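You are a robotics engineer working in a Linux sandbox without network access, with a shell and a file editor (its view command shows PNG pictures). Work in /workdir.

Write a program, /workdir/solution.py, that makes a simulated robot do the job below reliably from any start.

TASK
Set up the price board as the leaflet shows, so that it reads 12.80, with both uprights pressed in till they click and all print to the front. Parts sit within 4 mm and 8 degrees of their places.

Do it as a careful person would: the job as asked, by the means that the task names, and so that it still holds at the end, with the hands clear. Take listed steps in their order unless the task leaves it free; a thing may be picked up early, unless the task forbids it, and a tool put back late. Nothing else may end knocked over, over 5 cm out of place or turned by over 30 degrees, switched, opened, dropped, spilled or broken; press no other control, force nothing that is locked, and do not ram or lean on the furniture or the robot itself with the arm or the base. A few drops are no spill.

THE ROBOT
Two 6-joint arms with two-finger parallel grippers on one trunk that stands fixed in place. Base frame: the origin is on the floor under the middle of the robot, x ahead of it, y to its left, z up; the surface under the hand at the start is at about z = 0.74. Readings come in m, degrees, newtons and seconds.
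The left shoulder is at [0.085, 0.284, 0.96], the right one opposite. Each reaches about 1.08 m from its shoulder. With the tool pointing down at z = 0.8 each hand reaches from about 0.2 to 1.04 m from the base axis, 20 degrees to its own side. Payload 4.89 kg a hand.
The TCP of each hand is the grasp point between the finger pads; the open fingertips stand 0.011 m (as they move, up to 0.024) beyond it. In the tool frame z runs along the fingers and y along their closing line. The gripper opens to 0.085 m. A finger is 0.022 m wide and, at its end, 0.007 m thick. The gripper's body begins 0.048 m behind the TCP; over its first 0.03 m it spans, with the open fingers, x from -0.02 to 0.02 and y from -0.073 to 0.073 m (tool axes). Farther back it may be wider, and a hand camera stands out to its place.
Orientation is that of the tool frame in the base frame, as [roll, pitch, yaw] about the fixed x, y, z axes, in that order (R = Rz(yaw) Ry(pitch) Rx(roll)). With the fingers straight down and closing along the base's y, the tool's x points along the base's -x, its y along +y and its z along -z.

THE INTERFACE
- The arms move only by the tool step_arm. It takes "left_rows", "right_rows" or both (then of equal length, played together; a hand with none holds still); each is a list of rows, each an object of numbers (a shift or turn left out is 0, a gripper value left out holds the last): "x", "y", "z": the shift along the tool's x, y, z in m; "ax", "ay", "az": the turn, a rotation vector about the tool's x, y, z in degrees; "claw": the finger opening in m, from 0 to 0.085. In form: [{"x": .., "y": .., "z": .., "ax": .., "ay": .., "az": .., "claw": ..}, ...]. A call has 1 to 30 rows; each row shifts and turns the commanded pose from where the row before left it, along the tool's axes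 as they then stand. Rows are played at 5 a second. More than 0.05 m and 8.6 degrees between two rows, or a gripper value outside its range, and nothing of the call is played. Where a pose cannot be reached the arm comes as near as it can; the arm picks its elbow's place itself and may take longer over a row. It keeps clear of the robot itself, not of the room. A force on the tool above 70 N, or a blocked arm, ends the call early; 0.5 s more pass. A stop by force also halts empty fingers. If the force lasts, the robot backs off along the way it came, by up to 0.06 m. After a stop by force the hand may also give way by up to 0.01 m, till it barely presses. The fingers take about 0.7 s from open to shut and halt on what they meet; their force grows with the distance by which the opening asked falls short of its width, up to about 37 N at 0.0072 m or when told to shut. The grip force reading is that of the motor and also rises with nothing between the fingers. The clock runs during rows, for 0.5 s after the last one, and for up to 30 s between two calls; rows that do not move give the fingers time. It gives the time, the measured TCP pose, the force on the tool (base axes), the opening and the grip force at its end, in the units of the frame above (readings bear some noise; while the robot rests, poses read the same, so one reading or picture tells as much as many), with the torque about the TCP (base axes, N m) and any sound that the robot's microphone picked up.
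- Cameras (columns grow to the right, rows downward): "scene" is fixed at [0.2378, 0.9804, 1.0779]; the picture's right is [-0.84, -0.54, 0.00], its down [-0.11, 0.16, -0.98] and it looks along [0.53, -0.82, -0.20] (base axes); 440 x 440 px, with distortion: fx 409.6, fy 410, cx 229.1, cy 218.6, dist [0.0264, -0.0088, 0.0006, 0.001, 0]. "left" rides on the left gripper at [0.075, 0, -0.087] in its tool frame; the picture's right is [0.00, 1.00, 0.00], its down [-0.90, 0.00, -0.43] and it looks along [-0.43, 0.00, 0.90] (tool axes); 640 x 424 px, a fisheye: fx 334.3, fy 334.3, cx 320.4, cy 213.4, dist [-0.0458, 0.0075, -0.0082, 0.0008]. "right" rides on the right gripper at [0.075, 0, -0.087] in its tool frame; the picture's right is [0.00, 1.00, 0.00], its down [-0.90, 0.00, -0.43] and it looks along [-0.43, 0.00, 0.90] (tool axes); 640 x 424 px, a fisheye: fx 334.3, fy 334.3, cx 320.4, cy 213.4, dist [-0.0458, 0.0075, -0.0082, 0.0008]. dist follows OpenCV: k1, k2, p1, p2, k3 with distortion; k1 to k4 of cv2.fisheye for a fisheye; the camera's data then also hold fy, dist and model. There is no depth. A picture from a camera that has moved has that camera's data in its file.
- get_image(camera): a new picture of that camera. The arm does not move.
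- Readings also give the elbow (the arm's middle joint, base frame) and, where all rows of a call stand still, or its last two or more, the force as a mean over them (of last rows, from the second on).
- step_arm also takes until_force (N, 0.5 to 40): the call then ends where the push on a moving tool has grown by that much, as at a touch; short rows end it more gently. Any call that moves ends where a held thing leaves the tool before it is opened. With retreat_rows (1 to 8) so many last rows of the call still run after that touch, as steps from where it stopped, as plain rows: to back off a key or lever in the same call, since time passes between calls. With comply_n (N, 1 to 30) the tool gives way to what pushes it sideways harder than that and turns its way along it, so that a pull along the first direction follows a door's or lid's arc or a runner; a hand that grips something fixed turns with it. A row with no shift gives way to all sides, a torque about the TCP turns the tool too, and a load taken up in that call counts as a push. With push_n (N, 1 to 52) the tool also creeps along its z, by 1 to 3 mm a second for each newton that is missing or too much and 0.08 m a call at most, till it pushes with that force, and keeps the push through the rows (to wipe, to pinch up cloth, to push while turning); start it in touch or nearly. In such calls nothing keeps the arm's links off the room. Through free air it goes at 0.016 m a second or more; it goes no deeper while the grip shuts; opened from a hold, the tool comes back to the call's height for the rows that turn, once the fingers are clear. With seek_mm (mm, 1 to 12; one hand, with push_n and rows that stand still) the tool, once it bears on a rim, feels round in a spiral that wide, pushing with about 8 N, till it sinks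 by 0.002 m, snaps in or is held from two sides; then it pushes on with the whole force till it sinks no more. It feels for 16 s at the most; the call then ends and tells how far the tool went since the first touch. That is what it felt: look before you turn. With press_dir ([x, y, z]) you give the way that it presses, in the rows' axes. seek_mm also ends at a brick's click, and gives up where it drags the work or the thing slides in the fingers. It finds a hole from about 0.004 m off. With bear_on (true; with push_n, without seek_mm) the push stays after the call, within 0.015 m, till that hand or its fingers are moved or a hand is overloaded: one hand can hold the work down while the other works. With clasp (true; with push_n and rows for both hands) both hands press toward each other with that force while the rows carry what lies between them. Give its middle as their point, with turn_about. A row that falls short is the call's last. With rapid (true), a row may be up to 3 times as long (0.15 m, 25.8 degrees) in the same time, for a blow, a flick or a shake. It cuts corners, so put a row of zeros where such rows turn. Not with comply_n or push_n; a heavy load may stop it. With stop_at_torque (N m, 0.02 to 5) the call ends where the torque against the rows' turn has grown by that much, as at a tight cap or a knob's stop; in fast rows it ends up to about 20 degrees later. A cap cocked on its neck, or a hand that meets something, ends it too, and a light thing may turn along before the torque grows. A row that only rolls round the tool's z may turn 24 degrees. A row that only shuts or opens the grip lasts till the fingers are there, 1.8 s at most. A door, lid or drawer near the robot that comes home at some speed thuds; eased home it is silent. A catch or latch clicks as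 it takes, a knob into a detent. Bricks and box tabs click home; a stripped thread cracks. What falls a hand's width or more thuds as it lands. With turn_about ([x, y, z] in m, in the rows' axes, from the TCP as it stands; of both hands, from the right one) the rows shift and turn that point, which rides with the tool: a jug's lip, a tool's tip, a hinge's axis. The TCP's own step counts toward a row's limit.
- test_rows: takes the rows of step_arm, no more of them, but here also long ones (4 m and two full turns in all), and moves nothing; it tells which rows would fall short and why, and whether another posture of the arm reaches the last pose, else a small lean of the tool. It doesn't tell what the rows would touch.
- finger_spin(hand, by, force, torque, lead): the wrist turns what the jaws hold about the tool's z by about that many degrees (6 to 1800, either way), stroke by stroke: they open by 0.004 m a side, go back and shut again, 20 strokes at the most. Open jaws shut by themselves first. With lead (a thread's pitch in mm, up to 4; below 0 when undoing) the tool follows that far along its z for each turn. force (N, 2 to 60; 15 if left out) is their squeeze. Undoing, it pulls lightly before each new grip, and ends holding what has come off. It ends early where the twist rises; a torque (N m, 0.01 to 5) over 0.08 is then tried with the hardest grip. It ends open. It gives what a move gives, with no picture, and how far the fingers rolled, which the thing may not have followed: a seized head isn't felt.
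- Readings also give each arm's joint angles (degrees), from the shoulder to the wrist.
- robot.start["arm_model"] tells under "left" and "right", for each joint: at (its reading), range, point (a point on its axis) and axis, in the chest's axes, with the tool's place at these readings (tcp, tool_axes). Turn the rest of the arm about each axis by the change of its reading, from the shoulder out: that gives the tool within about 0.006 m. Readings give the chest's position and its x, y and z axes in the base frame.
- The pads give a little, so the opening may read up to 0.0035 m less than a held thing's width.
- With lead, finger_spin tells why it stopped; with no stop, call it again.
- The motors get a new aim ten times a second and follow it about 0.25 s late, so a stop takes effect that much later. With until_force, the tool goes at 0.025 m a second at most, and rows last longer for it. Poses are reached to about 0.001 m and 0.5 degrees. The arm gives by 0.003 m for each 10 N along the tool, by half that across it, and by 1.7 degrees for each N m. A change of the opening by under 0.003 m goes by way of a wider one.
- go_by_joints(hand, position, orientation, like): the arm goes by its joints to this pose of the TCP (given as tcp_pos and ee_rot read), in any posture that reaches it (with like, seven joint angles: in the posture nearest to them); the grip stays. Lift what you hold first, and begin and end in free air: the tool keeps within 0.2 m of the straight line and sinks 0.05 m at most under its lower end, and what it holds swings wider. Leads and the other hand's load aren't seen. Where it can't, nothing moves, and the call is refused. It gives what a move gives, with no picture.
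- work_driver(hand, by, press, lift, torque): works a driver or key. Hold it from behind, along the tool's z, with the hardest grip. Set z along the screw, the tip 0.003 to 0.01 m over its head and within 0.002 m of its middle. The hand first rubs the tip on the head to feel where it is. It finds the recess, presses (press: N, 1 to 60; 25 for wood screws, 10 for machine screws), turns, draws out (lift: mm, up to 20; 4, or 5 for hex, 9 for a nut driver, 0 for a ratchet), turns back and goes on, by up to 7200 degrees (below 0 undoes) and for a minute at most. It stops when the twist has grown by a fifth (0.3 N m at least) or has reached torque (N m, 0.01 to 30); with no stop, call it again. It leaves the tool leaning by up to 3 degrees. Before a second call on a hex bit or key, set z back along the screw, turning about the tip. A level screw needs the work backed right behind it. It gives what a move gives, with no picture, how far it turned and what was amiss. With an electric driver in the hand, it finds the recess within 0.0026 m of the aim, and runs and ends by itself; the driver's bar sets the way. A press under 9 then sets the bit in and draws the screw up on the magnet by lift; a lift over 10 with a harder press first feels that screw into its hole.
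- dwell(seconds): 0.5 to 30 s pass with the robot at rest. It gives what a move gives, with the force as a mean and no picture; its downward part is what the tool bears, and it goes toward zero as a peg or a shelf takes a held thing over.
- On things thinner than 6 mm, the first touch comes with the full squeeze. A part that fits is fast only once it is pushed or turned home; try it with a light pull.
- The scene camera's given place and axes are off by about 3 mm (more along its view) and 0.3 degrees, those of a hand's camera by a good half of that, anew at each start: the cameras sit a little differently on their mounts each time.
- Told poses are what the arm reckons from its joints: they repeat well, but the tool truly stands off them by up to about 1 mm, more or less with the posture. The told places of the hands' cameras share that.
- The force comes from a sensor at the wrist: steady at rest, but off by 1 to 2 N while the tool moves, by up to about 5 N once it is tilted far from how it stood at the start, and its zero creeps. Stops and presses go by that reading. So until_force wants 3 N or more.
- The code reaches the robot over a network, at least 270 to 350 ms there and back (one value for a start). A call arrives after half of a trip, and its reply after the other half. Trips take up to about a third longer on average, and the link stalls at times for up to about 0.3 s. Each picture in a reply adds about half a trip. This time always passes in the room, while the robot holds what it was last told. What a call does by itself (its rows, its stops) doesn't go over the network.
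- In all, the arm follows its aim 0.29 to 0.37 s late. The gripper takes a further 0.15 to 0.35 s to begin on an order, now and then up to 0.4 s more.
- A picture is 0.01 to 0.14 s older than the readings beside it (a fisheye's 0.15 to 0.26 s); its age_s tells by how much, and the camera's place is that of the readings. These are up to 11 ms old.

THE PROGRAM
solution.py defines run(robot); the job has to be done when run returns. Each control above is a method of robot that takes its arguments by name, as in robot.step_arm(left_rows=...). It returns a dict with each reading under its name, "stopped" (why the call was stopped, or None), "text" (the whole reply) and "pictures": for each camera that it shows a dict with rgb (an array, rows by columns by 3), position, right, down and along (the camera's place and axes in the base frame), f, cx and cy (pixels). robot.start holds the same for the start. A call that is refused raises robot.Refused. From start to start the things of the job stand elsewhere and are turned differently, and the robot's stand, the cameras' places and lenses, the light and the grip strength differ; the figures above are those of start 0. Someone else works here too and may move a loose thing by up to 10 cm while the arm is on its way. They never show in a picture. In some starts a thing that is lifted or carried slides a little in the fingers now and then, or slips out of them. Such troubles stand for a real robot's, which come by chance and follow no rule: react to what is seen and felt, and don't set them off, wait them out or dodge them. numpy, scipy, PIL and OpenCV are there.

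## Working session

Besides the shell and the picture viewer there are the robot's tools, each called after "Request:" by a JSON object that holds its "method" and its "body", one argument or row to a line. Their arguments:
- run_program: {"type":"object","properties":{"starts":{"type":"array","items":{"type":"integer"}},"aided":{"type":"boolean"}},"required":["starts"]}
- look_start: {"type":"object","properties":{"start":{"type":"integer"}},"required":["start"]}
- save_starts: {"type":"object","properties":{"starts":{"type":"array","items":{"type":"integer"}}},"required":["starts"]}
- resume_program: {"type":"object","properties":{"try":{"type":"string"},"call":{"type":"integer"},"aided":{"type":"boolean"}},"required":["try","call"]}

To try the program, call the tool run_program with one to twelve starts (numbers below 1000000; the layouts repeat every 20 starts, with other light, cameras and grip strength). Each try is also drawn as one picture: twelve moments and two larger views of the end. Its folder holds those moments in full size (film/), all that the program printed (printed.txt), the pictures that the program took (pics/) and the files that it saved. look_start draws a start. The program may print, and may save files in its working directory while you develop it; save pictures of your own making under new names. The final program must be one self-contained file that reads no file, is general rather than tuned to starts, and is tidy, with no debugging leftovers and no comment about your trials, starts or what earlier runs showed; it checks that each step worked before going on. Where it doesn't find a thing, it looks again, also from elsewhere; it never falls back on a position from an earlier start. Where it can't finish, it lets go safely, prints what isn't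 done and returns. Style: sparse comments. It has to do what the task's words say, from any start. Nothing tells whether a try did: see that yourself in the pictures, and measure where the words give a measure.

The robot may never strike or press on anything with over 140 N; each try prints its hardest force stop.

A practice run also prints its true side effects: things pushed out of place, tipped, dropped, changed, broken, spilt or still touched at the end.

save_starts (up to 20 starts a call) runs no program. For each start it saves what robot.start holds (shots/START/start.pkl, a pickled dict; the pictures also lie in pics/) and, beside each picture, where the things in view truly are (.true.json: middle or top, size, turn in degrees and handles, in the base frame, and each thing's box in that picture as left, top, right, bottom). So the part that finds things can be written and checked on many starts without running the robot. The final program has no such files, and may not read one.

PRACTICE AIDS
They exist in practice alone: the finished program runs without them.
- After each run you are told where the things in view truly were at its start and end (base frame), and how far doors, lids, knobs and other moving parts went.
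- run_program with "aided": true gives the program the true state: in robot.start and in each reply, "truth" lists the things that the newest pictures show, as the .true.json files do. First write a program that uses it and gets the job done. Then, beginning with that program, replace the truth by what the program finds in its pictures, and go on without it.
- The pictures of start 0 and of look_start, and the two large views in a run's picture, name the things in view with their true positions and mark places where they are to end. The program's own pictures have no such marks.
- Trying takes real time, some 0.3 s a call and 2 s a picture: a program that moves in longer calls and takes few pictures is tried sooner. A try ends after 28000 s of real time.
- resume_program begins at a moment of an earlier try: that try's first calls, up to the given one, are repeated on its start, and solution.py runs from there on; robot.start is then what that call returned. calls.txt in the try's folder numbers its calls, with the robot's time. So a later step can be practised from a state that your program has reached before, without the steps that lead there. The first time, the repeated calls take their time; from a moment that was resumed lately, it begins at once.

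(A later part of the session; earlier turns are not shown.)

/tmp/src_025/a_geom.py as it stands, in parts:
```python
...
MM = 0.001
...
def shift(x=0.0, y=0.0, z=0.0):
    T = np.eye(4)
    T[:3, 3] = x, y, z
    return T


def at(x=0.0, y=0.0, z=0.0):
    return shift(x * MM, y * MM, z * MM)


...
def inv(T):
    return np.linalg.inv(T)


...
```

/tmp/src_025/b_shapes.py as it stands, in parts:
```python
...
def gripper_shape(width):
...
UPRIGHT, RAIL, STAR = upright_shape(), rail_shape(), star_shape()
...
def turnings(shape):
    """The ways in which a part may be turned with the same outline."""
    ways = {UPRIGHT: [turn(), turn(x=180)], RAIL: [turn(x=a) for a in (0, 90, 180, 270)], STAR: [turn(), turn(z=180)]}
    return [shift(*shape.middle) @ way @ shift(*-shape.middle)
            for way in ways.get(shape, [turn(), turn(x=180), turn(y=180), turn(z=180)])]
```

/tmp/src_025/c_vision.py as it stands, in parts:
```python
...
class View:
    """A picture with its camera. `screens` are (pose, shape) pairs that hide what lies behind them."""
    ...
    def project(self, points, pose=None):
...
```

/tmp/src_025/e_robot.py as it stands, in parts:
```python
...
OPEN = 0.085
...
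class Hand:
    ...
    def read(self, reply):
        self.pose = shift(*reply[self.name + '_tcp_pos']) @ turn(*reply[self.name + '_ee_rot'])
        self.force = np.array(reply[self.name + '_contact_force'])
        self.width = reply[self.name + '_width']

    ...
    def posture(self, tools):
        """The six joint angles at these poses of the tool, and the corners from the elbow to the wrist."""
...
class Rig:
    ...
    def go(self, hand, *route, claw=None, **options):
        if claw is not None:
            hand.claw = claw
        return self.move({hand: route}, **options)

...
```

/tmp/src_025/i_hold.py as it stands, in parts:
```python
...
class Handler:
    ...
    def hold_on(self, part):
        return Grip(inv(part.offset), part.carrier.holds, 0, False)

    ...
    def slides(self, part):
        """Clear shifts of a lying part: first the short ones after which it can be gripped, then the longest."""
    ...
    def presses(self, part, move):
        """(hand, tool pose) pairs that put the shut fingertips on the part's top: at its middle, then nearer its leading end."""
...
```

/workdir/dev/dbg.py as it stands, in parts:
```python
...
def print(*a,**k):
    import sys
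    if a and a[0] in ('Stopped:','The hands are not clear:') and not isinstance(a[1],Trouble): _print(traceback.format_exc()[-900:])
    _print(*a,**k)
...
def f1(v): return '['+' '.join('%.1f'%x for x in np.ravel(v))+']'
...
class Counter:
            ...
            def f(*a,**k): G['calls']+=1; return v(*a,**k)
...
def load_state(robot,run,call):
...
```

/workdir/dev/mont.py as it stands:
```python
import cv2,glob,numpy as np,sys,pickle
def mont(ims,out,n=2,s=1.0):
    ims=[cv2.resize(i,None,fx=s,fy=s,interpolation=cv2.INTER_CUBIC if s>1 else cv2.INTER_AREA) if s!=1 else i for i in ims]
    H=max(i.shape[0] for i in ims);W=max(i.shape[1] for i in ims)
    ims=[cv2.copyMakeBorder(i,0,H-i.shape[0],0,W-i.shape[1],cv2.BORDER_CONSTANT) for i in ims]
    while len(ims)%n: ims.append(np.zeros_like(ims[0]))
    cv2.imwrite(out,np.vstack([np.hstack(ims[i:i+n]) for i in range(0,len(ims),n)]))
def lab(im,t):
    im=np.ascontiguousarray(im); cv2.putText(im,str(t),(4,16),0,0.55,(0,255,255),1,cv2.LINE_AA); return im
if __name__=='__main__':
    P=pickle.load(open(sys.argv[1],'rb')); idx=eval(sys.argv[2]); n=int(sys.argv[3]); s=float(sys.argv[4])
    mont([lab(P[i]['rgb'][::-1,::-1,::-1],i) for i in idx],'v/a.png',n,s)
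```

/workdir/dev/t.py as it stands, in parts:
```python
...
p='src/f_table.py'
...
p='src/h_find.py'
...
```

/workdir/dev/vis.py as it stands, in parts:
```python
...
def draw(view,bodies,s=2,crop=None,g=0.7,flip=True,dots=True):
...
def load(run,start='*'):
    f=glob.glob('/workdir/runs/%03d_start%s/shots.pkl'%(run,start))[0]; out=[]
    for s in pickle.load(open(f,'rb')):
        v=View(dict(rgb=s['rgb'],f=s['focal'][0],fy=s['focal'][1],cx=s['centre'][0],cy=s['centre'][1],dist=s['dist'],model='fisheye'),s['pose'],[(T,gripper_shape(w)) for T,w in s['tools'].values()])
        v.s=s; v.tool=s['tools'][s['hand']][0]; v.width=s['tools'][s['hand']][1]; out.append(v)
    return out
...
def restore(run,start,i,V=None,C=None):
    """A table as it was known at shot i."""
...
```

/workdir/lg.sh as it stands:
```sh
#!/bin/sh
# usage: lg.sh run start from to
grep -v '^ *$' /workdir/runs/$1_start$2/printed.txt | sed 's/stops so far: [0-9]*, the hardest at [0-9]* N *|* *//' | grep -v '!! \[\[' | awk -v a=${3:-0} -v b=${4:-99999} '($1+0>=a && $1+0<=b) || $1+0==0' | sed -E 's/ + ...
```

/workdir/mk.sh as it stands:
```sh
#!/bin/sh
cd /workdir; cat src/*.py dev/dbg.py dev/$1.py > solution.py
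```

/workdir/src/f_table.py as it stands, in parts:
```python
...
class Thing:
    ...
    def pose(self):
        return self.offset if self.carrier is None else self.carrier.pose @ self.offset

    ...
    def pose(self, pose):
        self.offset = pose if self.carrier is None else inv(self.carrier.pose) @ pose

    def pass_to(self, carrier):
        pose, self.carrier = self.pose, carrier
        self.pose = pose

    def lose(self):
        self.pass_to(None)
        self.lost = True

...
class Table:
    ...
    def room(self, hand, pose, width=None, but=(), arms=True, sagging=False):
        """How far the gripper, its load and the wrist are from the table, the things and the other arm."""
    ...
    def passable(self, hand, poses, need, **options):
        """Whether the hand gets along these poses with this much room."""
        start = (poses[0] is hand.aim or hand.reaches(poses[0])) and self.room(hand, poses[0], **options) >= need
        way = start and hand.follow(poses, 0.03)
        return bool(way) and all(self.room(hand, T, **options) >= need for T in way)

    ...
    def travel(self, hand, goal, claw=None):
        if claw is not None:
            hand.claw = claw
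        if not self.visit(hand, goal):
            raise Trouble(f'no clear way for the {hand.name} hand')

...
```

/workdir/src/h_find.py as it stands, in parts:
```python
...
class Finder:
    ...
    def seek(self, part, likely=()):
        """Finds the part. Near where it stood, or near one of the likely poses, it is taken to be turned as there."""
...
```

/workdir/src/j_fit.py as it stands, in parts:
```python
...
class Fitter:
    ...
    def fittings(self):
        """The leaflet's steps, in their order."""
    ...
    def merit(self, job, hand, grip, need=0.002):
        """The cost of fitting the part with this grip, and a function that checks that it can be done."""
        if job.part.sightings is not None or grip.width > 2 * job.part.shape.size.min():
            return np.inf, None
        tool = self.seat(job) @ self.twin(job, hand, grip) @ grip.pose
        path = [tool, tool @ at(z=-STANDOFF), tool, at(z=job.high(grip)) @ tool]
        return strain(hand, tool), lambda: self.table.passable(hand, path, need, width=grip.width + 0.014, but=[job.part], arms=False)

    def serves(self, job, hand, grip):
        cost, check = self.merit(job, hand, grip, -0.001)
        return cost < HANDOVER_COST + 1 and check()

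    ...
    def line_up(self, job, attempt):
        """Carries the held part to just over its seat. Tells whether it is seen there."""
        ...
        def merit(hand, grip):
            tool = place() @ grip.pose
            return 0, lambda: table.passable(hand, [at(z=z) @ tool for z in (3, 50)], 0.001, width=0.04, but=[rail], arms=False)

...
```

```bash
cd /workdir; for s in 31 45; do echo "=== $s"; ./lg.sh 027 $s | awk '/PART top/{f=1} /PART star/{f=0} f' | cut -c1-150 | head -50; done
```

```text
=== 31
 780 PART top rail call 364
 812 close True right w 24.0/24.0 c y d [0.0 0.0 -1.0] [0.0 0.0 28.0] world [-0.0 -0.0 -1.0] off [0.2 -0.1 1.0]
 819 !! heard: thud [[569.0, 13.0, 1038.0, 85.2], [620.0, -217.0, 1049.0, 28.1]]
 819 DROP at [619.5 -216.8 1048.6]
 820 TROUBLE a part slipped out of the right hand
 857 pin #156 to 0.97/279 region 3.03 2.97 [592.5 -206.7 761.5]
 857 found [592.5 -206.7 761.5] up [-0.09, 0.03, 1.0] 18s
 857 recognise 0 [[0.81, 0.82, 0.8], [0.07, 0.04], [0.07, 0.17, 0.15, 0.06, 0.08], [0.47]]
 879 close True right w 24.0/24.0 c y d [0.0 0.0 -1.0] [-0.0 0.0 22.0] world [0.0 -0.1 -1.0] off [-0.3 -0.0 -2.4]
 892 sight #160 ba 0.80/133 to 0.93/88 L0.80 at [0.3 1.7 58.1 -0.1 -0.4 -0.3]
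 896 sight #162 ba 0.77/134 to 0.90/86 L0.80 at [-0.0 -0.6 28.0 0.0 0.0 0.2]
 902 sight #164 ba 0.72/118 to 0.96/87 L0.80 at [-0.2 -0.6 4.6 -0.2 -0.0 0.1]
 906 bring -5 True [0.1 -0.1 0.3 -0.2 -0.0 0.1]
 911 sight #166 ba 0.77/126 to 0.94/141 L0.79 at [0.1 -0.1 0.7 -0.6 -0.1 0.1]
=== 45
 762 PART top rail call 366
 795 close True right w 24.0/24.0 c y d [0.0 0.0 -1.0] [0.0 0.0 28.0] world [0.0 -0.0 -1.0] off [0.4 -0.1 -1.1]
 801 DROP at [617.9 -108.9 1056.8]
 803 TROUBLE a part slipped out of the right hand
 840 pin #156 to 0.95/227 region 1.69 1.74 [547.9 -131.1 763.4]
 840 found [547.9 -131.1 763.4] up [0.01, 0.02, -1.0] 18s
 840 recognise 0 [[0.71, 0.67, 0.38, 0.66, 0.53, 0.67], [0.39], [0.01, 0.19, 0.03], [0.14, 0.06]]
 866 close True right w 24.0/24.0 c y d [0.0 0.0 1.0] [0.0 0.0 0.0] world [0.0 0.0 -1.0] off [0.2 1.0 -2.5]
 884 meet 16 4 [(array([712. , -73.8, 1007.9]), array([0.1, -0.9, -0.4])), (array([758.1, -155.2, 979.7]), array([-0. , 0.9, 0.4]))] 3s
 884 held #160 to 0.92/67 L0.73 [2.8 -0.5 2.4 0.1 0.3 0.1]
 893 close True left w 24.0/24.0 c y d [0.0 0.0 -1.0] [-45.0 0.0 22.0] world [0.0 -0.9 -0.4] off [0.2 0.5 0.9]
 911 sight #162 ba 0.76/118 to 0.88/78 L-1.00 at [0.3 0.9 63.0 -0.8 -1.3 0.4]
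 915 sight #164 ba 0.82/131 to 0.96/90 L-1.00 at [-0.0 0.2 27.3 0.1 0.3 -0.1]
 921 sight #166 ba 0.77/114 to 0.82/75 L-1.00 at [0.7 -0.7 5.2 -0.1 -0.4 -0.0]
 925 bring -5 True [0.4 -0.2 0.2 0.0 -0.0 -0.0]
 930 sight #168 ba 0.80/114 to 0.96/135 L0.77 at [0.6 -0.5 0.5 -0.6 0.0 -0.1]
```

```bash
cd /workdir; for s in 31 45; do echo "=== $s"; ./lg.sh 027 $s | awk '/PART star/{f=1} f' | grep -v recognise | cut -c1-150 | head -48; done
```

```text
=== 31
 911 PART star call 421
 942 close True left w 2.9/3.0 c y d [0.0 0.0 -1.0] [0.0 0.0 75.1] world [0.0 -0.0 -1.0] off [-0.2 -0.3 -0.0]
 950 DROP at [711.6 -15.2 1090.6]
 952 TROUBLE a part slipped out of the left hand
 990 pin #177 st 0.66/21 region 0.00 0.00 [709. -12. 992.8]
1014 pin #180 st 0.03/1 region 0.00 0.00 [1055.6 540. 756.9]
1036 pin #183 st 0.00/0 region -0.02 -0.01 [775.2 303.3 730.1]
1036 found [709. -12. 992.8] up [0.0, -0.13, 0.99] 38s
1036 NOSIGHT #186 ba 0.74/122 st 0.00/0 L-1.00 at [-1.4 -6.4 2.3 -7.7 0.1 0.2]
1051 sight #188 ba 0.83/247 st 0.76/13 L0.91 at [-1.8 -8.8 1.2 -5.8 0.2 -0.9]
1088 pin #194 st 0.57/20 region -0.01 0.00 [708.8 -11.3 993. ]
1111 pin #197 st 0.00/0 region -0.03 -0.03 [783. 271.3 734. ]
1111 TROUBLE the star fell and was not found again
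1158 pin #204 st 0.64/23 region -0.00 0.00 [708.4 -11.7 992.8]
1180 pin #207 st 0.00/0 region 0.00 0.00 [1118.8 569.6 753.6]
1201 pin #210 st 0.00/0 region -0.04 0.00 [766.1 309.9 729.6]
1201 found [708.4 -11.7 992.8] up [-0.01, -0.14, 0.99] 34s
1226 close True left w 2.9/3.0 c y d [0.0 0.0 -1.0] [0.0 0.0 75.1] world [-0.1 0.0 -1.0] off [0.8 2.2 -1.3]
1234 sight #214 ba 0.49/140 st 0.57/20 L0.82 MOVED [4.1 -1.5 -0.4 -1.8 -0.5 -0.3] at [2.5 0.3 70.6 -2.1 -0.3 -0.4]
1239 sight #216 ba 0.51/138 st 0.68/21 L0.85 at [-0.2 1.6 28.4 -0.2 0.1 -0.0]
1245 sight #218 ba 0.50/130 st 0.57/12 L0.85 at [0.8 0.7 6.2 0.9 -0.8 -0.1]
1249 bring -5 False [-0.2 0.7 -5.1 0.5 0.1 -0.1]
1253 !! heard: thud [[708.0, -9.0, 1015.0, 16.8], [636.0, -67.0, 1052.0, 85.2]]
1255 NOSIGHT #220 ba 0.48/140 st 0.09/2 L0.15 at [-0.2 0.7 -5.2 0.5 0.1 -0.1]
1258 NOSIGHT #222 ba 0.50/150 st 0.05/1 L0.20 at [-0.2 0.7 -5.2 0.5 0.1 -0.1]
1261 NOSIGHT #224 ba 0.48/137 st 0.12/3 L0.15 at [-0.2 0.7 -5.2 0.5 0.1 -0.1]
1304 pin #230 st 0.68/53 region 0.74 0.75 [788.6 -7.9 744.1]
1323 pin #233 st 0.00/0 region 0.01 -0.17 [722.8 -22.4 928.9]
1344 pin #236 st 0.00/0 region 0.30 0.02 [712.1 37.3 911.6]
1375 pin #239 st 0.00/0 region 0.33 0.03 [721.8 -80.8 920. ]
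1396 pin #242 st 0.00/0 region -0.03 -0.01 [771.2 278.6 728.4]
1396 found [788.6 -7.9 744.1] up [-0.0, -1.0, 0.02] 51s
1428 close False right w 85.2/69.0 feels c x d [0.0 1.0 -0.3] [0.0 -17.9 52.3] world [-0.2 -0.0 -1.0] off 
1472 pin #250 st 0.71/55 region 0.74 0.75 [787.4 -7.2 743.9]
1495 pin #253 st 0.00/0 region 0.01 -0.05 [718. -17. 908.5]
1518 pin #256 st 0.33/1 region 0.21 -0.25 [711.6 7.7 903.8]
1550 pin #259 st 0.29/2 region 0.37 -0.07 [712.8 -80. 907.4]
1574 pin #262 st 0.00/0 region -0.04 -0.02 [772.7 291.1 731. ]
1574 found [787.4 -7.2 743.9] up [0.01, 1.0, 0.03] 58s
1604 close True left w 70.1/69.0 feels c z d [0.4 0.9 -0.3] [-0.0 -18.9 56.0] world [-0.3 -0.4 -0.9] off [0.5 0.0 3.5]
1621 meet 12 2 [(array([864.5, -111.1, 955.1]), array([0.4, -0.6, -0.7])), (array([870.7, -212.6, 971.7]), array([-0.1, 0.9, -0.4]))] 1s
1621 held #266 st 0.68/32 L0.87 [-1.8 -2.0 2.1 0.4 0.4 0.1]
1630 close True right w 3.1/3.0 c y d [-1.0 0.0 -0.3] [39.1 0.0 47.8] world [-0.1 0.9 -0.4] off [-0.3 -2.3 0.8]
1646 sight #268 ba 0.45/99 st 0.73/27 L0.92 at [1.4 -0.2 80.2 0.1 -1.2 -0.8]
1660 meet 16 1 [(array([598.8, 27.7, 949.6]), array([-0.2, -0.3, -0.9])), (array([534.9, -18.7, 877.5]), array([0.8, 0.3, -0.5]))] 0s
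1660 held #270 st 0.88/30 L-1.00 [6.9 -0.9 16.5 0.8 -9.2 0.2]
1669 close True left w 3.1/3.0 c y d [0.0 0.0 -1.0] [-12.0 0.0 75.1] world [-0.3 -0.4 -0.9] off [-0.6 -0.2 0.7]
1681 sight #272 ba 0.52/148 st 0.62/24 L0.89 MOVED [-9.3 0.0 -15.3 -0.3 11.3 0.2] at [-9.6 1.0 54.1 -0.2 11.8 0.3]
=== 45
 930 PART star call 432
 961 close True left w 3.2/3.0 c y d [0.0 0.0 -1.0] [0.0 0.0 75.1] world [-0.0 0.0 -1.0] off [-0.5 0.9 0.1]
 969 DROP at [691.6 50.7 1091.8]
 971 TROUBLE a part slipped out of the left hand
1008 pin #179 st 0.59/19 region 0.03 0.02 [691. 49.7 992.3]
1029 pin #182 st 0.00/0 region 0.00 0.00 [1096.6 -480.2 766.2]
1049 pin #185 st 0.00/0 region -0.01 -0.07 [728. 336.1 734.3]
1049 TROUBLE the star fell and was not found again
1094 pin #192 st 0.65/22 region 0.03 0.02 [690. 51.2 992.8]
1114 pin #195 st 0.08/3 region 0.00 0.00 [1020.4 524.3 777.2]
1134 pin #198 st 0.00/0 region -0.04 -0.09 [731.2 338.6 739.2]
1134 found [690. 51.2 992.8] up [-0.01, -0.15, 0.99] 34s
1134 NOSIGHT #201 ba 0.77/165 st 0.00/0 L-1.00 at [-1.7 -7.1 2.1 -8.4 0.7 0.2]
1147 sight #203 ba 0.91/271 st 0.76/13 L0.91 MOVED [-0.1 -1.7 -1.0 2.1 -0.5 -1.5] at [-1.8 -9.6 1.4 -6.3 0.1 -1.2]
1183 pin #209 st 0.65/20 region 0.03 0.02 [690.6 49.4 992.2]
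1203 pin #212 st 0.00/0 region 0.00 0.00 [1025.9 589.7 766.5]
1221 pin #215 st 0.00/0 region 0.00 0.00 [1156.1 630.8 760.3]
1239 pin #217 st 0.00/0 region -0.00 -0.02 [715.8 318.7 738.6]
1239 found [690.6 49.4 992.2] up [0.03, -0.13, 0.99] 40s
1261 close True left w 3.2/3.0 c y d [0.0 0.0 -1.0] [0.0 0.0 75.1] world [-0.1 -0.0 -1.0] off [1.6 2.4 -1.2]
1270 sight #221 ba 0.57/160 st 0.50/18 L0.82 at [0.4 2.7 70.3 -0.1 1.7 -0.0]
1275 sight #223 ba 0.57/168 st 0.65/24 L0.85 at [0.8 -1.6 29.4 -1.1 -0.8 -0.6]
1279 sight #225 ba 0.56/154 st 0.68/21 L0.85 at [-0.8 0.5 27.5 -0.7 -0.0 0.2]
1284 sight #227 ba 0.54/140 st 0.67/16 L0.78 MOVED [2.3 -0.4 -1.7 0.2 -1.7 -0.4] at [1.7 1.4 5.0 1.1 -1.4 -0.7]
1289 bring -5 False [-0.0 0.9 -4.1 0.3 -0.2 0.0]
1292 !! heard: thud [[692.0, 52.0, 1018.0, 16.8], [613.0, -0.0, 1053.0, 85.1]]
1295 NOSIGHT #229 ba 0.52/159 st 0.14/3 L0.08 at [-0.0 0.8 -4.3 0.2 -0.2 0.0]
1298 NOSIGHT #231 ba 0.48/144 st 0.05/1 L0.20 at [-0.0 0.8 -4.3 0.2 -0.2 0.0]
1301 NOSIGHT #233 ba 0.52/158 st 0.14/3 L0.08 at [-0.0 0.8 -4.3 0.2 -0.2 0.0]
1354 pin #239 st 0.77/60 region 0.62 0.63 [823.4 12.6 744.7]
1354 found [823.4 12.6 744.7] up [-0.02, -1.0, 0.02] 18s
1389 close True right w 24.0/24.0 feels c x d [0.0 1.0 -0.3] [0.0 -25.0 10.2] world [-0.2 0.1 -1.0] off [-0.8 -0.3 2.4]
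1408 meet 16 1 [(array([817.8, -80.5, 991.2]), array([-0. , -0.3, -0.9])), (array([803.5, -146.9, 877. ]), array([0.7, 0.6, -0.5]))] 1s
1408 held #243 st 0.96/24 L-1.00 [-0.2 2.6 1.5 0.1 -0.1 -0.4]
1417 close True left w 3.2/3.0 c y d [0.0 0.0 -1.0] [-12.0 0.0 75.1] world [-0.0 -0.3 -0.9] off [-0.2 -1.1 -0.4]
1428 sight #245 ba 0.60/183 st 0.66/23 L0.92 at [1.6 -1.8 71.2 -1.0 -1.6 0.3]
1433 sight #247 ba 0.60/189 st 0.71/27 L0.90 at [0.2 1.1 27.9 -0.5 0.3 0.0]
1439 sight #249 ba 0.59/168 st 0.61/11 L0.89 at [-0.2 3.2 6.0 0.1 0.6 -0.2]
1443 bring -5 False [0.2 1.6 -5.6 0.4 0.2 -0.0]
1447 !! heard: thud [[688.0, 62.0, 1016.0, 16.8], [578.0, 45.0, 1060.0, 85.1]]
1449 NOSIGHT #251 ba 0.56/173 st 0.14/3 L0.11 at [-0.1 1.4 -5.6 0.2 0.1 -0.1]
1452 NOSIGHT #253 ba 0.53/156 st 0.12/3 L0.20 at [-0.1 1.4 -5.6 0.2 0.1 -0.1]
1455 NOSIGHT #255 ba 0.54/152 st 0.23/5 L0.08 at [-0.1 1.4 -5.6 0.2 0.1 -0.1]
1495 pin #261 st 0.81/61 region 0.67 0.68 [821. -2.8 744.6]
1495 found [821. -2.8 744.6] up [0.01, 1.0, 0.01] 21s
1529 close False right w 70.1/48.0 feels c x d [0.0 0.9 -0.5] [0.0 -23.0 46.4] world [0.0 0.5 -0.9] off 
1568 pin #269 st 0.78/58 region 0.67 0.68 [835.5 -1.4 744.4]
1568 found [835.5 -1.4 744.4] up [-0.01, -1.0, 0.01] 18s
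```

```bash
cd /workdir; export OMP_NUM_THREADS=1 OPENBLAS_NUM_THREADS=1; cat > dev/crop.py <<'E'
exec(open('/workdir/dev/vis.py').read())
def crops(V,idx,P,r=80,s=2.5,n=3,bodies=None):
    ims=[]
    for i in idx:
        v=V[i]; u=v.project(np.array(P)*MM); x,y=int(np.clip(u[0],r,640-r)),int(np.clip(u[1],r,424-r))
        im=draw(v,bodies(i) if bodies else [],s,[x-r,y-r,x+r,y+r])
        ims.append(lab(im,str(i)))
    mont(ims,'/workdir/v/a.png',n,1)
E
python - <<'E'
exec(open('/workdir/dev/crop.py').read())
V=load(27,31)
crops(V,[177,178,179,188,189,213,214,215,218],(709,-12,975),r=70,s=2.6)
E
```

```text
(no output)
```

View /workdir/v/a.png

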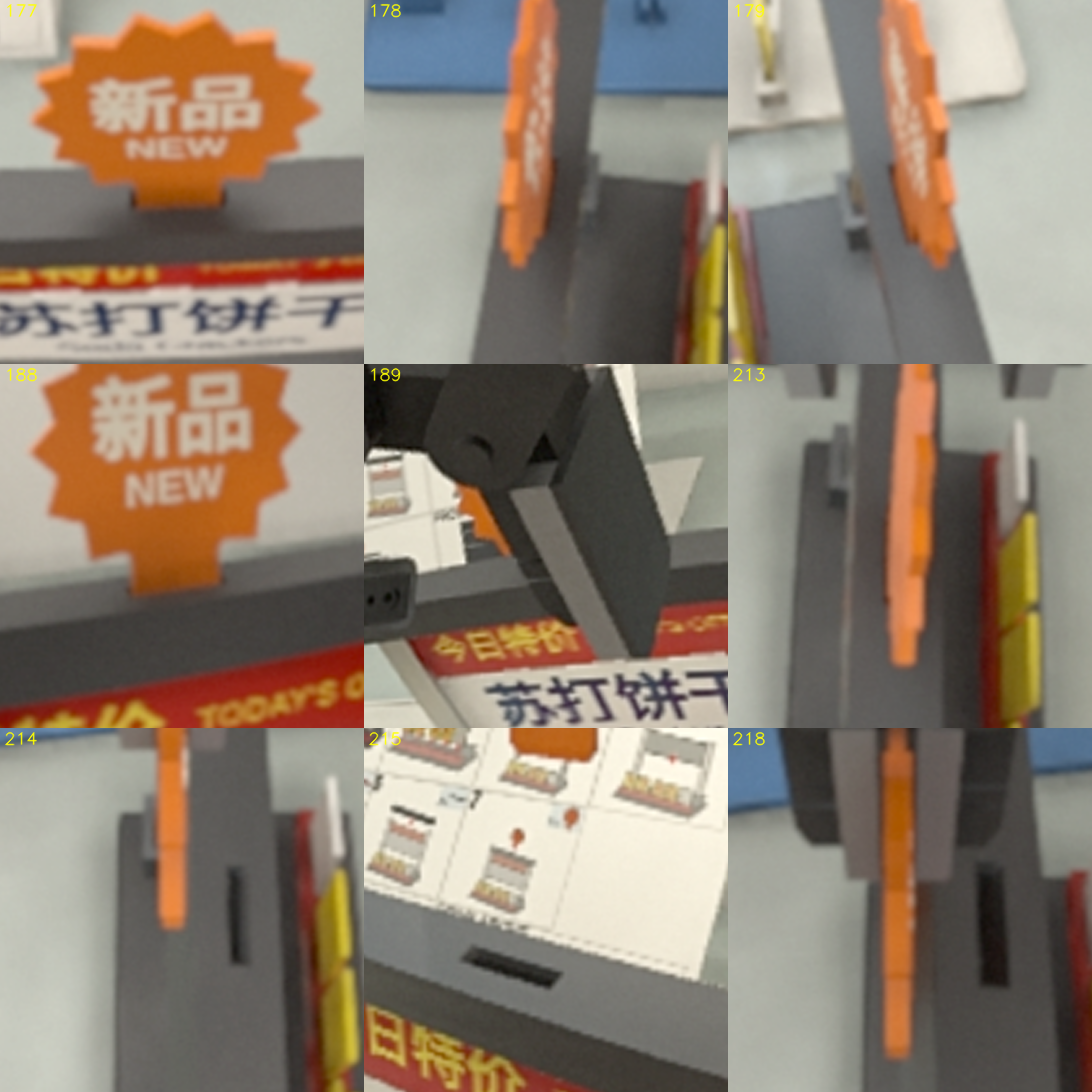

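```bash
cd /workdir; for s in 28 29; do echo "=== $s"; ./lg.sh 027 $s | awk '/PART offer/{f=1} /PART star/{f=0} f' | grep -v -E 'recognise|region 0.00|region -0' | cut -c1-140 | uniq -f1 | head -62; done
```

```text
=== 28
 718 PART offer panel call 327
 753 close True right w 4.0/4.0 c y d [-0.3 0.0 -1.0] [1.9 0.0 33.8] world [-0.0 0.3 -1.0] off [0.2 0.2 -0.5]
 759 !! heard: thud [[638.0, 122.0, 1038.0, 85.1], [757.0, -187.0, 991.0, 8.0]]
 759 DROP at [757.4 -186.6 991.3]
 761 TROUBLE a part slipped out of the right hand
 800 pin #143 of 1.00/106 region 2.37 2.16 [722.8 -229.9 750.7]
 800 found [722.8 -229.9 750.7] up [-0.0, 1.0, -0.0] 20s
 800 NUDGE
 868 pin #150 of 1.00/106 region 2.36 2.09 [722.8 -230. 750.8]
 868 found [722.8 -230. 750.8] up [-0.0, -1.0, 0.0] 21s
 868 NUDGE
 937 pin #157 of 1.00/110 region 2.39 2.11 [723. -230. 750.6]
 937 found [723. -230. 750.6] up [-0.0, -1.0, 0.0] 21s
 937 NUDGE
1006 pin #164 of 1.00/107 region 2.24 2.13 [722.8 -230.1 750.7]
1006 found [722.8 -230.1 750.7] up [-0.0, -1.0, 0.0] 20s
1006 NUDGE
1073 pin #171 of 1.00/105 region 2.25 2.10 [722.9 -230.1 751. ]
1073 found [722.9 -230.1 751. ] up [0.0, -1.0, -0.04] 19s
1073 NUDGE
1139 pin #178 of 1.00/105 region 2.32 2.12 [723. -230.2 751. ]
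1139 found [723. -230.2 751. ] up [-0.0, -1.0, -0.05] 18s
1139 NUDGE
1204 pin #185 of 1.00/108 region 2.21 2.12 [722.9 -230.2 750.6]
1204 found [722.9 -230.2 750.6] up [0.0, -1.0, 0.0] 18s
1204 NUDGE
1270 pin #192 of 1.00/118 region 2.24 2.14 [723. -230. 750.9]
1270 found [723. -230. 750.9] up [-0.0, -1.0, 0.03] 17s
1270 NUDGE
1333 pin #199 of 1.00/107 region 2.32 2.14 [722.8 -229.9 750.7]
1333 found [722.8 -229.9 750.7] up [-0.0, -1.0, 0.01] 18s
1333 NUDGE
1397 pin #206 of 1.00/104 region 2.33 2.13 [722.9 -230. 750.7]
1397 found [722.9 -230. 750.7] up [-0.0, -1.0, 0.01] 17s
1397 NUDGE
1461 pin #213 of 1.00/102 region 2.33 2.09 [722.8 -230.1 750.6]
1461 found [722.8 -230.1 750.6] up [-0.0, -1.0, 0.02] 18s
1461 NUDGE
1528 pin #220 of 1.00/108 region 2.23 2.10 [723. -230.2 750.6]
1528 found [723. -230.2 750.6] up [0.0, -1.0, -0.0] 18s
1528 NUDGE
1592 pin #227 of 1.00/106 region 2.27 2.10 [722.8 -229.9 750.7]
1592 found [722.8 -229.9 750.7] up [-0.0, -1.0, 0.01] 22s
1592 NUDGE
1662 pin #234 of 1.00/105 region 2.39 2.10 [722.9 -229.8 750.8]
1662 found [722.9 -229.8 750.8] up [-0.0, -1.0, 0.02] 19s
1662 NUDGE
1727 pin #241 of 1.00/105 region 2.31 2.12 [722.9 -230. 750.7]
1727 found [722.9 -230. 750.7] up [0.0, 1.0, 0.01] 18s
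1727 NUDGE
1794 pin #248 of 1.00/107 region 2.27 2.08 [723. -230.1 750.8]
1794 found [723. -230.1 750.8] up [-0.0, 1.0, 0.0] 19s
1794 NUDGE
1858 pin #255 of 1.00/105 region 2.44 2.16 [722.8 -230. 750.7]
1858 found [722.8 -230. 750.7] up [0.0, -1.0, -0.01] 17s
1858 NUDGE
1922 pin #262 of 1.00/106 region 2.39 2.11 [723. -229.9 750.8]
1922 found [723. -229.9 750.8] up [-0.0, -1.0, 0.01] 17s
1922 NUDGE
1989 pin #269 of 1.00/174 region 2.20 2.09 [723.1 -230.1 750.7]
1989 found [723.1 -230.1 750.7] up [-0.0, 1.0, -0.01] 19s
1989 NUDGE
=== 29
 694 PART offer panel call 322
 729 close True right w 3.9/4.0 c y d [0.0 0.0 -1.0] [0.0 0.0 33.2] world [0.0 -0.0 -1.0] off [0.3 0.7 0.4]
 735 !! heard: thud [[564.0, 81.0, 1040.0, 85.1], [689.0, -270.0, 1065.0, 8.1]]
 735 DROP at [689.4 -270.2 1065.5]
 736 TROUBLE a part slipped out of the right hand
 774 pin #135 of 1.00/130 region 2.31 2.22 [657.6 -268.2 751.5]
 774 found [657.6 -268.2 751.5] up [0.0, 1.0, 0.0] 20s
 774 NUDGE
 839 pin #142 of 1.00/125 region 2.36 2.22 [657.6 -268.3 751.6]
 839 found [657.6 -268.3 751.6] up [0.0, 1.0, 0.01] 20s
 839 NUDGE
 904 pin #149 of 1.00/136 region 2.35 2.22 [657.6 -268. 751.4]
 904 found [657.6 -268. 751.4] up [0.0, -1.0, -0.01] 21s
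 904 NUDGE
 968 pin #156 of 1.00/154 region 2.35 2.21 [657.8 -268.2 751.5]
 968 found [657.8 -268.2 751.5] up [0.0, -1.0, -0.01] 20s
 968 NUDGE
1033 pin #163 of 1.00/137 region 2.36 2.22 [657.6 -268.2 751.5]
1033 found [657.6 -268.2 751.5] up [0.0, -1.0, -0.01] 21s
1033 NUDGE
1098 pin #170 of 1.00/156 region 2.29 2.22 [657.7 -268.2 751.4]
1098 found [657.7 -268.2 751.4] up [-0.0, -1.0, 0.01] 19s
1098 NUDGE
1160 pin #177 of 1.00/142 region 2.21 2.22 [657.7 -268.1 751.3]
1160 found [657.7 -268.1 751.3] up [0.0, -1.0, -0.01] 18s
1160 NUDGE
1222 pin #184 of 1.00/156 region 2.31 2.21 [657.8 -268.3 751.4]
1222 found [657.8 -268.3 751.4] up [0.0, 1.0, 0.01] 19s
1222 NUDGE
1284 pin #191 of 1.00/121 region 2.38 2.23 [657.5 -268.1 751.5]
1284 found [657.5 -268.1 751.5] up [0.0, 1.0, 0.0] 17s
1284 NUDGE
1284 TROUBLE the offer panel lies where it cannot be gripped
1334 pin #198 of 1.00/133 region 2.31 2.22 [657.7 -268.1 751.4]
1334 found [657.7 -268.1 751.4] up [-0.0, 1.0, -0.01] 18s
1334 NUDGE
1396 pin #205 of 1.00/127 region 2.31 2.22 [657.7 -268.2 751.3]
1396 found [657.7 -268.2 751.3] up [-0.0, -1.0, 0.01] 17s
1396 NUDGE
1457 pin #212 of 1.00/142 region 2.29 2.22 [657.7 -268.1 751.4]
1457 found [657.7 -268.1 751.4] up [-0.0, 1.0, -0.01] 18s
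1457 NUDGE
1520 pin #219 of 1.00/133 region 2.44 2.22 [657.6 -268.1 751.4]
1520 found [657.6 -268.1 751.4] up [-0.0, 1.0, -0.01] 18s
1520 NUDGE
1582 pin #226 of 1.00/130 region 2.37 2.22 [657.6 -268. 751.4]
1582 found [657.6 -268. 751.4] up [0.0, 1.0, 0.01] 22s
1582 NUDGE
1649 pin #233 of 1.00/160 region 2.25 2.22 [657.8 -268.1 751.5]
1649 found [657.8 -268.1 751.5] up [0.0, -1.0, -0.01] 19s
1649 NUDGE
1712 pin #240 of 1.00/155 region 2.30 2.21 [657.7 -268.2 751.5]
1712 found [657.7 -268.2 751.5] up [-0.0, 1.0, -0.01] 18s
1712 NUDGE
1775 pin #247 of 1.00/160 region 2.31 2.21 [657.8 -268. 751.5]
1775 found [657.8 -268. 751.5] up [0.0, 1.0, 0.01] 19s
1775 NUDGE
1837 pin #254 of 1.00/154 region 2.34 2.21 [657.8 -268.1 751.7]
1837 found [657.8 -268.1 751.7] up [-0.0, -1.0, 0.03] 18s
1837 NUDGE
1899 pin #261 of 1.00/159 region 2.22 2.21 [657.7 -268.1 751.5]
1899 found [657.7 -268.1 751.5] up [0.0, 1.0, 0.01] 17s
```

```bash
cd /workdir; export OMP_NUM_THREADS=1 OPENBLAS_NUM_THREADS=1; python - <<'E'
exec(open('/workdir/dev/crop.py').read())
V=load(27,28); ims=[]
for i in (143,144,145): ims.append(lab(draw(V[i],[],1.0),str(i)))
del V
V=load(27,29)
for i in (135,136,137): ims.append(lab(draw(V[i],[],1.0),str(i)))
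mont(ims,'/workdir/v/a.png',2,1)
E
awk '$0 ~ /^ *(3[5-9][0-9])[ :.]/' runs/027_start28/calls.txt | head -40 | cut -c1-200; head -3 runs/027_start28/calls.txt
```

```text
350 770.1 s get_image
351 774.0 s step_arm
352 777.8 s step_arm
353 778.1 s get_image
354 778.6 s get_image
355 790.5 s step_arm
356 790.9 s get_image
357 794.5 s step_arm
358 794.9 s get_image
359 800.7 s step_arm
360 801.1 s get_image
361 818.4 s step_arm
362 821.6 s step_arm
363 826.7 s step_arm
364 828.5 s step_arm
365 832.3 s step_arm
366 836.7 s step_arm
367 837.0 s get_image
368 837.6 s get_image
369 841.5 s step_arm
370 845.2 s step_arm
371 845.6 s get_image
372 846.1 s get_image
373 858.3 s step_arm
374 858.6 s get_image
375 862.3 s step_arm
376 862.7 s get_image
377 868.4 s step_arm
378 868.8 s get_image
379 887.2 s step_arm
380 890.3 s step_arm
381 895.4 s step_arm
382 897.0 s step_arm
383 900.8 s step_arm
384 905.2 s step_arm
385 905.6 s get_image
386 906.2 s get_image
387 910.1 s step_arm
388 913.9 s step_arm
389 914.3 s get_image
1 2.5 s step_arm
2 2.9 s get_image
3 3.4 s get_image
```

View /workdir/v/a.png

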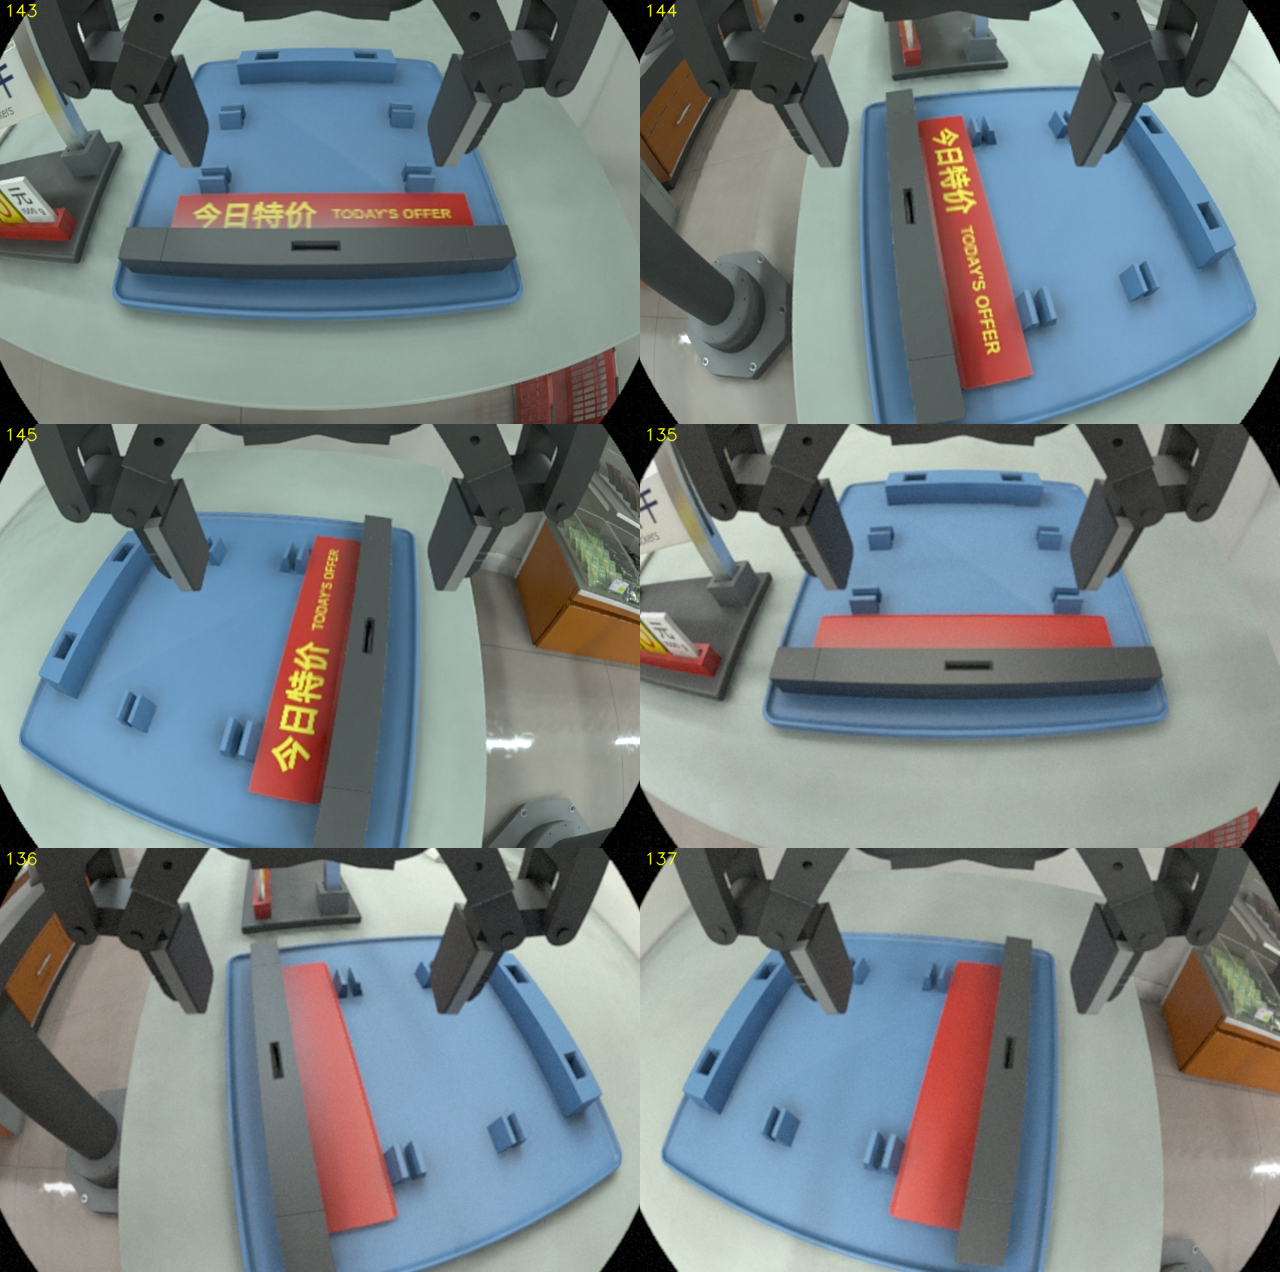

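```bash
cd /workdir; ./lg.sh 027 28 | awk '/PART top/{f=1} f' | grep -v -E 'region 0.00|region -0' | cut -c1-160 | uniq -f1 | head -20;  for s in 52 29; do echo "=== $s"; ./lg.sh 027 $s | awk '/PART star/{f=1} f' | grep -v -E 'recognise|region 0.00|region -0' | cut -c1-140 | uniq -f1 | head -32; done
```

```text
2352 PART top rail call 778
2386 close True right w 23.9/24.0 c y d [0.3 0.0 -1.0] [-3.6 0.0 30.0] world [0.0 0.3 -1.0] off [-0.2 -0.5 0.2]
2393 !! heard: thud [[636.0, 127.0, 1040.0, 85.1], [726.0, -107.0, 1025.0, 28.3]]
2393 DROP at [726.0 -106.7 1025.1]
2396 TROUBLE a part slipped out of the right hand
2436 pin #316 to 0.91/238 region 0.99 1.07 [707.8 -137.7 764.6]
2436 found [707.8 -137.7 764.6] up [0.02, 1.0, 0.06] 17s
2436 recognise 1 [[0.35, 0.55], [0.06, 0.04, 0.16, 0.17, 0.21, 0.09], [0.21], [0.0, 0.03, 0.04]]
2465 close True right w 22.0/22.0 feels c z d [0.0 -1.0 0.0] [0.0 12.1 11.0] world [0.1 0.0 -1.0] off [-0.5 0.1 1.6]
2467 recognise 1 [[0.35, 0.55], [0.06, 0.04, 0.16, 0.17, 0.21, 0.09], [0.21], [0.0, 0.03, 0.04]]
2475 meet 128 71 [(array([666.7, 166.7, 1110.2]), array([0.7, -0.2, -0.7])), (array([697. , 43.8, 999.3]), array([-0.1, 0.4, -0.9]))] 0s
2475 held #320 to 1.00/67 L0.75 [1.2 1.7 0.3 0.0 -0.3 -0.1]
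2475 recognise 0 [[0.35, 0.55, 0.75], [0.06, 0.04, 0.16, 0.17, 0.21, 0.09], [0.21], [0.0, 0.03, 0.04, 0.0]]
2484 NOWATCH
2484 TROUBLE its place cannot be watched
2486 NOWATCH
2486 TROUBLE its place cannot be watched
2487 NOWATCH
2487 TROUBLE its place cannot be watched
2489 NOWATCH
=== 52
1540 PART star call 584
1572 close True left w 2.9/3.0 c y d [0.0 0.0 -1.0] [0.0 0.0 75.1] world [-0.0 -0.0 -1.0] off [-0.1 0.8 -0.2]
1580 DROP at [693.9 -22.8 1092.3]
1582 TROUBLE a part slipped out of the left hand
1661 found [692.2 -21.6 992.7] up [-0.01, -0.02, 1.0] 32s
1661 NOSIGHT #252 ba 0.69/111 st 0.00/0 L-1.00 at [-1.1 -3.4 1.5 -1.1 0.6 0.5]
1675 sight #254 ba 0.84/254 st 0.65/11 L0.91 at [-2.0 -4.8 0.6 0.1 0.4 0.3]
1689 final un 0.58/1.5 ti 0.68/0.3 ti 0.67/0.4 ti 0.67/1.0 ti 0.71/0.5 na 0.98/3.4 of 0.00/2.3 st 0.88/4.5
Not in place: star
1697 cpu 404
=== 29
2377 PART star call 826
2410 close True left w 3.1/3.0 c y d [0.0 0.0 -1.0] [0.0 0.0 75.1] world [0.0 -0.0 -1.0] off [-0.2 0.3 -0.4]
2418 DROP at [704.6 44.7 1090.3]
2420 TROUBLE a part slipped out of the left hand
2458 pin #329 st 0.67/20 region 0.04 0.03 [702.5 43.8 991.1]
2501 found [702.5 43.8 991.1] up [0.01, -0.06, 1.0] 34s
2501 NOSIGHT #338 ba 0.40/2 st 0.00/0 L-1.00 at [1.6 -4.5 0.4 -3.6 -0.8 -1.0]
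2516 sight #340 ba 0.75/125 st 0.76/13 L0.93 at [-0.3 -5.2 0.5 -2.5 -0.2 -2.0]
2554 pin #346 st 0.69/20 region 0.04 0.03 [702. 43.8 991.4]
2592 found [702. 43.8 991.4] up [0.02, -0.07, 1.0] 32s
2615 close True right w 3.1/3.0 c y d [0.0 0.0 -1.0] [0.0 0.0 75.1] world [-0.1 -0.0 -1.0] off [-0.3 -1.3 0.4]
2623 sight #355 ba 0.79/224 st 0.71/25 L0.85 at [-0.8 1.5 71.7 -2.2 -0.2 0.6]
2628 sight #357 ba 0.79/217 st 0.71/27 L0.86 at [-0.4 -0.3 28.2 -0.4 0.2 0.3]
2635 sight #359 ba 0.76/205 st 0.59/13 L0.88 at [-0.5 -0.9 4.7 0.0 -0.1 0.3]
2639 bring -5 True [-0.5 -0.5 0.8 -0.1 -0.0 0.3]
2644 sight #361 ba 0.77/223 st 0.56/14 L0.91 at [-0.0 -0.9 0.8 0.8 0.1 0.7]
2659 final un 0.82/0.9 ti 0.68/0.7 ti 0.60/0.3 ti 0.64/0.8 ti 0.68/0.1 na 0.79/2.1 of 1.00/353.0 st 0.84/2.1
Not in place: offer panel
2668 cpu 699
```

```bash
cd /workdir; export OMP_NUM_THREADS=1 OPENBLAS_NUM_THREADS=1; cat dev/fake.py; ./lg.sh 027 28 2484 | uniq -c -f1 | tail; cat > dev/t2.py <<'E'
exec(open('/workdir/dev/vis.py').read())
V=load(27,28); print(len(V)); rig,t,_=restore(27,28,len(V)-1,V); f=Fitter(t); jobs=f.fittings(); job=jobs[9]; p=t.rail; h=p.carrier
def play(paths,**o):
    for hh,q in paths.items(): hh.pose=hh.aim=q[-1]; hh.width=max(hh.claw,hh.holds); print('  move',hh.name,q[-1][:3,3],q[-1][:3,2])
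rig.play=play
t.offer_panel.lost=False
print(h.name,inv(p.offset)[:3,3]/MM,inv(p.offset)[:3,2],[(x.name,x.lost) for x in t.things if x.lost])
for k,w in enumerate(turnings(RAIL)):
    o=p.offset; p.offset=o@w; g=f.handler.hold_on(p); print(k,g.pose[:3,2],f.merit(job,h,g)[0],f.serves(job,h,g)); p.offset=o
print(f.line_up.__name__)
try: f.line_up(job,0)
except Exception as e: print('E',repr(e))
print(h.pose[:3,3],h.pose[:3,2],h.posture(h.pose)[0],'room',t.room(h,h.pose),t.room(rig.left,rig.left.pose),rig.left.pose[:3,3])
E
python dev/t2.py
```

```text
# kinematic stand-in for the robot: planning checks without running the simulator
exec(open('/workdir/dev/vis.py').read())
import time
class FakeRobot:
    def __init__(s,n): s.start=pickle.load(open(f'/workdir/shots/{n%20}/start.pkl','rb'))
def world(n):
    rig=Rig(FakeRobot(n)); t=Table(rig); tr=truth(n)
    t.base.pose=tpose(tr['price board base'][0]); t.figure_rack.pose=tpose(tr['figure rack'][0]); t.rail.pose=tpose(tr['top rail'][0])
    if 'frame rack' in tr: t.frame_rack.pose=tpose(tr['frame rack'][0])
    else:
        P=tpose(tr['name panel'][0])@at(0,-30,-8) if 'name panel' in tr else tpose(tr['offer panel'][0])@at(0,45,-8); t.frame_rack.pose=P
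    t.edge=min(t.figure_rack.pose[0,3],t.frame_rack.pose[0,3])-0.2
    def play(paths,**o):
        for h,p in paths.items():
            if np.isnan(h.posture(np.array(p))[0]).any() or h.posture(np.array(p))[0][:,2].min()<3: raise Exception('unreachable')
            h.pose=h.aim=p[-1]; h.width=h.claw
            rig.rows=getattr(rig,'rows',0)+len(p)
    rig.play=play; rig.look=lambda h:None; t.confirm=lambda *a:True
    return rig,t
      1 2489 NOWATCH
      1 2489 TROUBLE its place cannot be watched
      1 2490 NOWATCH
      1 2490 TROUBLE its place cannot be watched
      1 2490 TROUBLE the top rail is not fitted: its place cannot be watched
      1 2490 FAILED top rail
      1 Stopped: the top rail is not fitted: its place cannot be watched
     13 2490 TROUBLE no clear way for the right hand
      1 Not in place: top rail, star
      1 2513 cpu 640
322
right [ 0.   12.08 11.  ] [-0. -1. -0.] []
0 [-0. -1. -0.] 3.2354458872564194 True
1 [-0. -0.  1.] 6.217310565907824 False
2 [-0.  1.  0.] 3.4029200033704794 True
3 [-0.  0. -1.] 0.22111840873466723 False
line_up
  move right [0.77 0.1  1.01] [ 1.    0.03 -0.  ]
E Trouble('its place cannot be watched')
[0.77 0.1  1.01] [ 1.    0.03 -0.  ] [ 36.5   61.93  67.4  219.27 124.95 -90.02] room 0.023872640952999496 0.02387264095299939 [0.67 0.17 1.11]
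```

```bash
cd /workdir; grep -l load_state dev/e*.py; cat > dev/e12.py <<'E'
def resume(robot,run,call,case=None):
    t,f,jobs,i=load_state(robot,run,call); rig=t.rig
    for h in rig.hands: h.read(robot.start); h.aim=h.pose; h.claw=min(h.width,OPEN); h.holds=0
    t.base.surveyed=t.base.pose; p=jobs[i].part; f.finder.vacated=(p.pose,p.shape)
    if case is not None:
        C=pickle.load(open('/workdir/runs/%s/cases.pkl'%run,'rb'))['cases'][case]; S=pickle.load(open('/workdir/runs/%s/shots.pkl'%run,'rb'))
        f.finder.before=[View(dict(rgb=s['rgb'],f=s['focal'][0],fy=s['focal'][1],cx=s['centre'][0],cy=s['centre'][1],dist=s['dist'],model='fisheye'),s['pose'],[(T,gripper_shape(w)) for T,w in s['tools'].values()]) for s in [S[k] for k in C['before']]]
        for v,k in zip(f.finder.before,C['before']): v.no=k
        p.pass_to(None); p.pose=C['pose']; p.fallen=True; del S
    return t,f,jobs,i
def _run(robot):
    t,f,jobs,i=resume(robot,'027_start28',327,1); rig=t.rig; p=jobs[i].part; H=f.handler; print(p.name,p.pose[:3,3]/MM)
    move,hand,tool=next((move,*pr) for move in H.slides(p)[:8] for pr in H.presses(p,move) if t.passable(pr[0],[at(z=3)@pr[1],at(z=35)@pr[1],at(z=3)@pr[1],shift(*move)@at(z=3)@pr[1]],0.0015,width=0.0,but=[p],arms=False))
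    print('move',move/MM,hand.name,tool[:3,3]/MM,tool[:3,2])
    t.travel(hand,at(z=35)@tool,0.0)
    def st(k): print(k,f1(hand.pose[:3,3]/MM),f1(hand.aim[:3,3]/MM),f1(hand.force),rig.reply['stopped'])
    st('over'); rig.go(hand,at(z=-8)@tool,step=0.004,until_force=6); st('touch')
    for k in range(2): rig.go(hand,shift(*move*0.08)@hand.aim,step=0.006); st('slide')
    for k in range(3): rig.go(hand,shift(*move*0.08)@hand.aim,step=0.004,push_n=10); st('push')
    rig.go(hand,at(z=35)@hand.pose); p.lose(); f.finder.seek(p)
E
python - <<'E'
exec(open('/workdir/dev/vis.py').read())
C=pickle.load(open('/workdir/runs/027_start28/cases.pkl','rb')); print([(c['name'],c['first']) for c in C['cases']][:4])
E
./mk.sh e12
```

```text
[('name panel', 108), ('offer panel', 139), ('offer panel', 146), ('offer panel', 153)]
```

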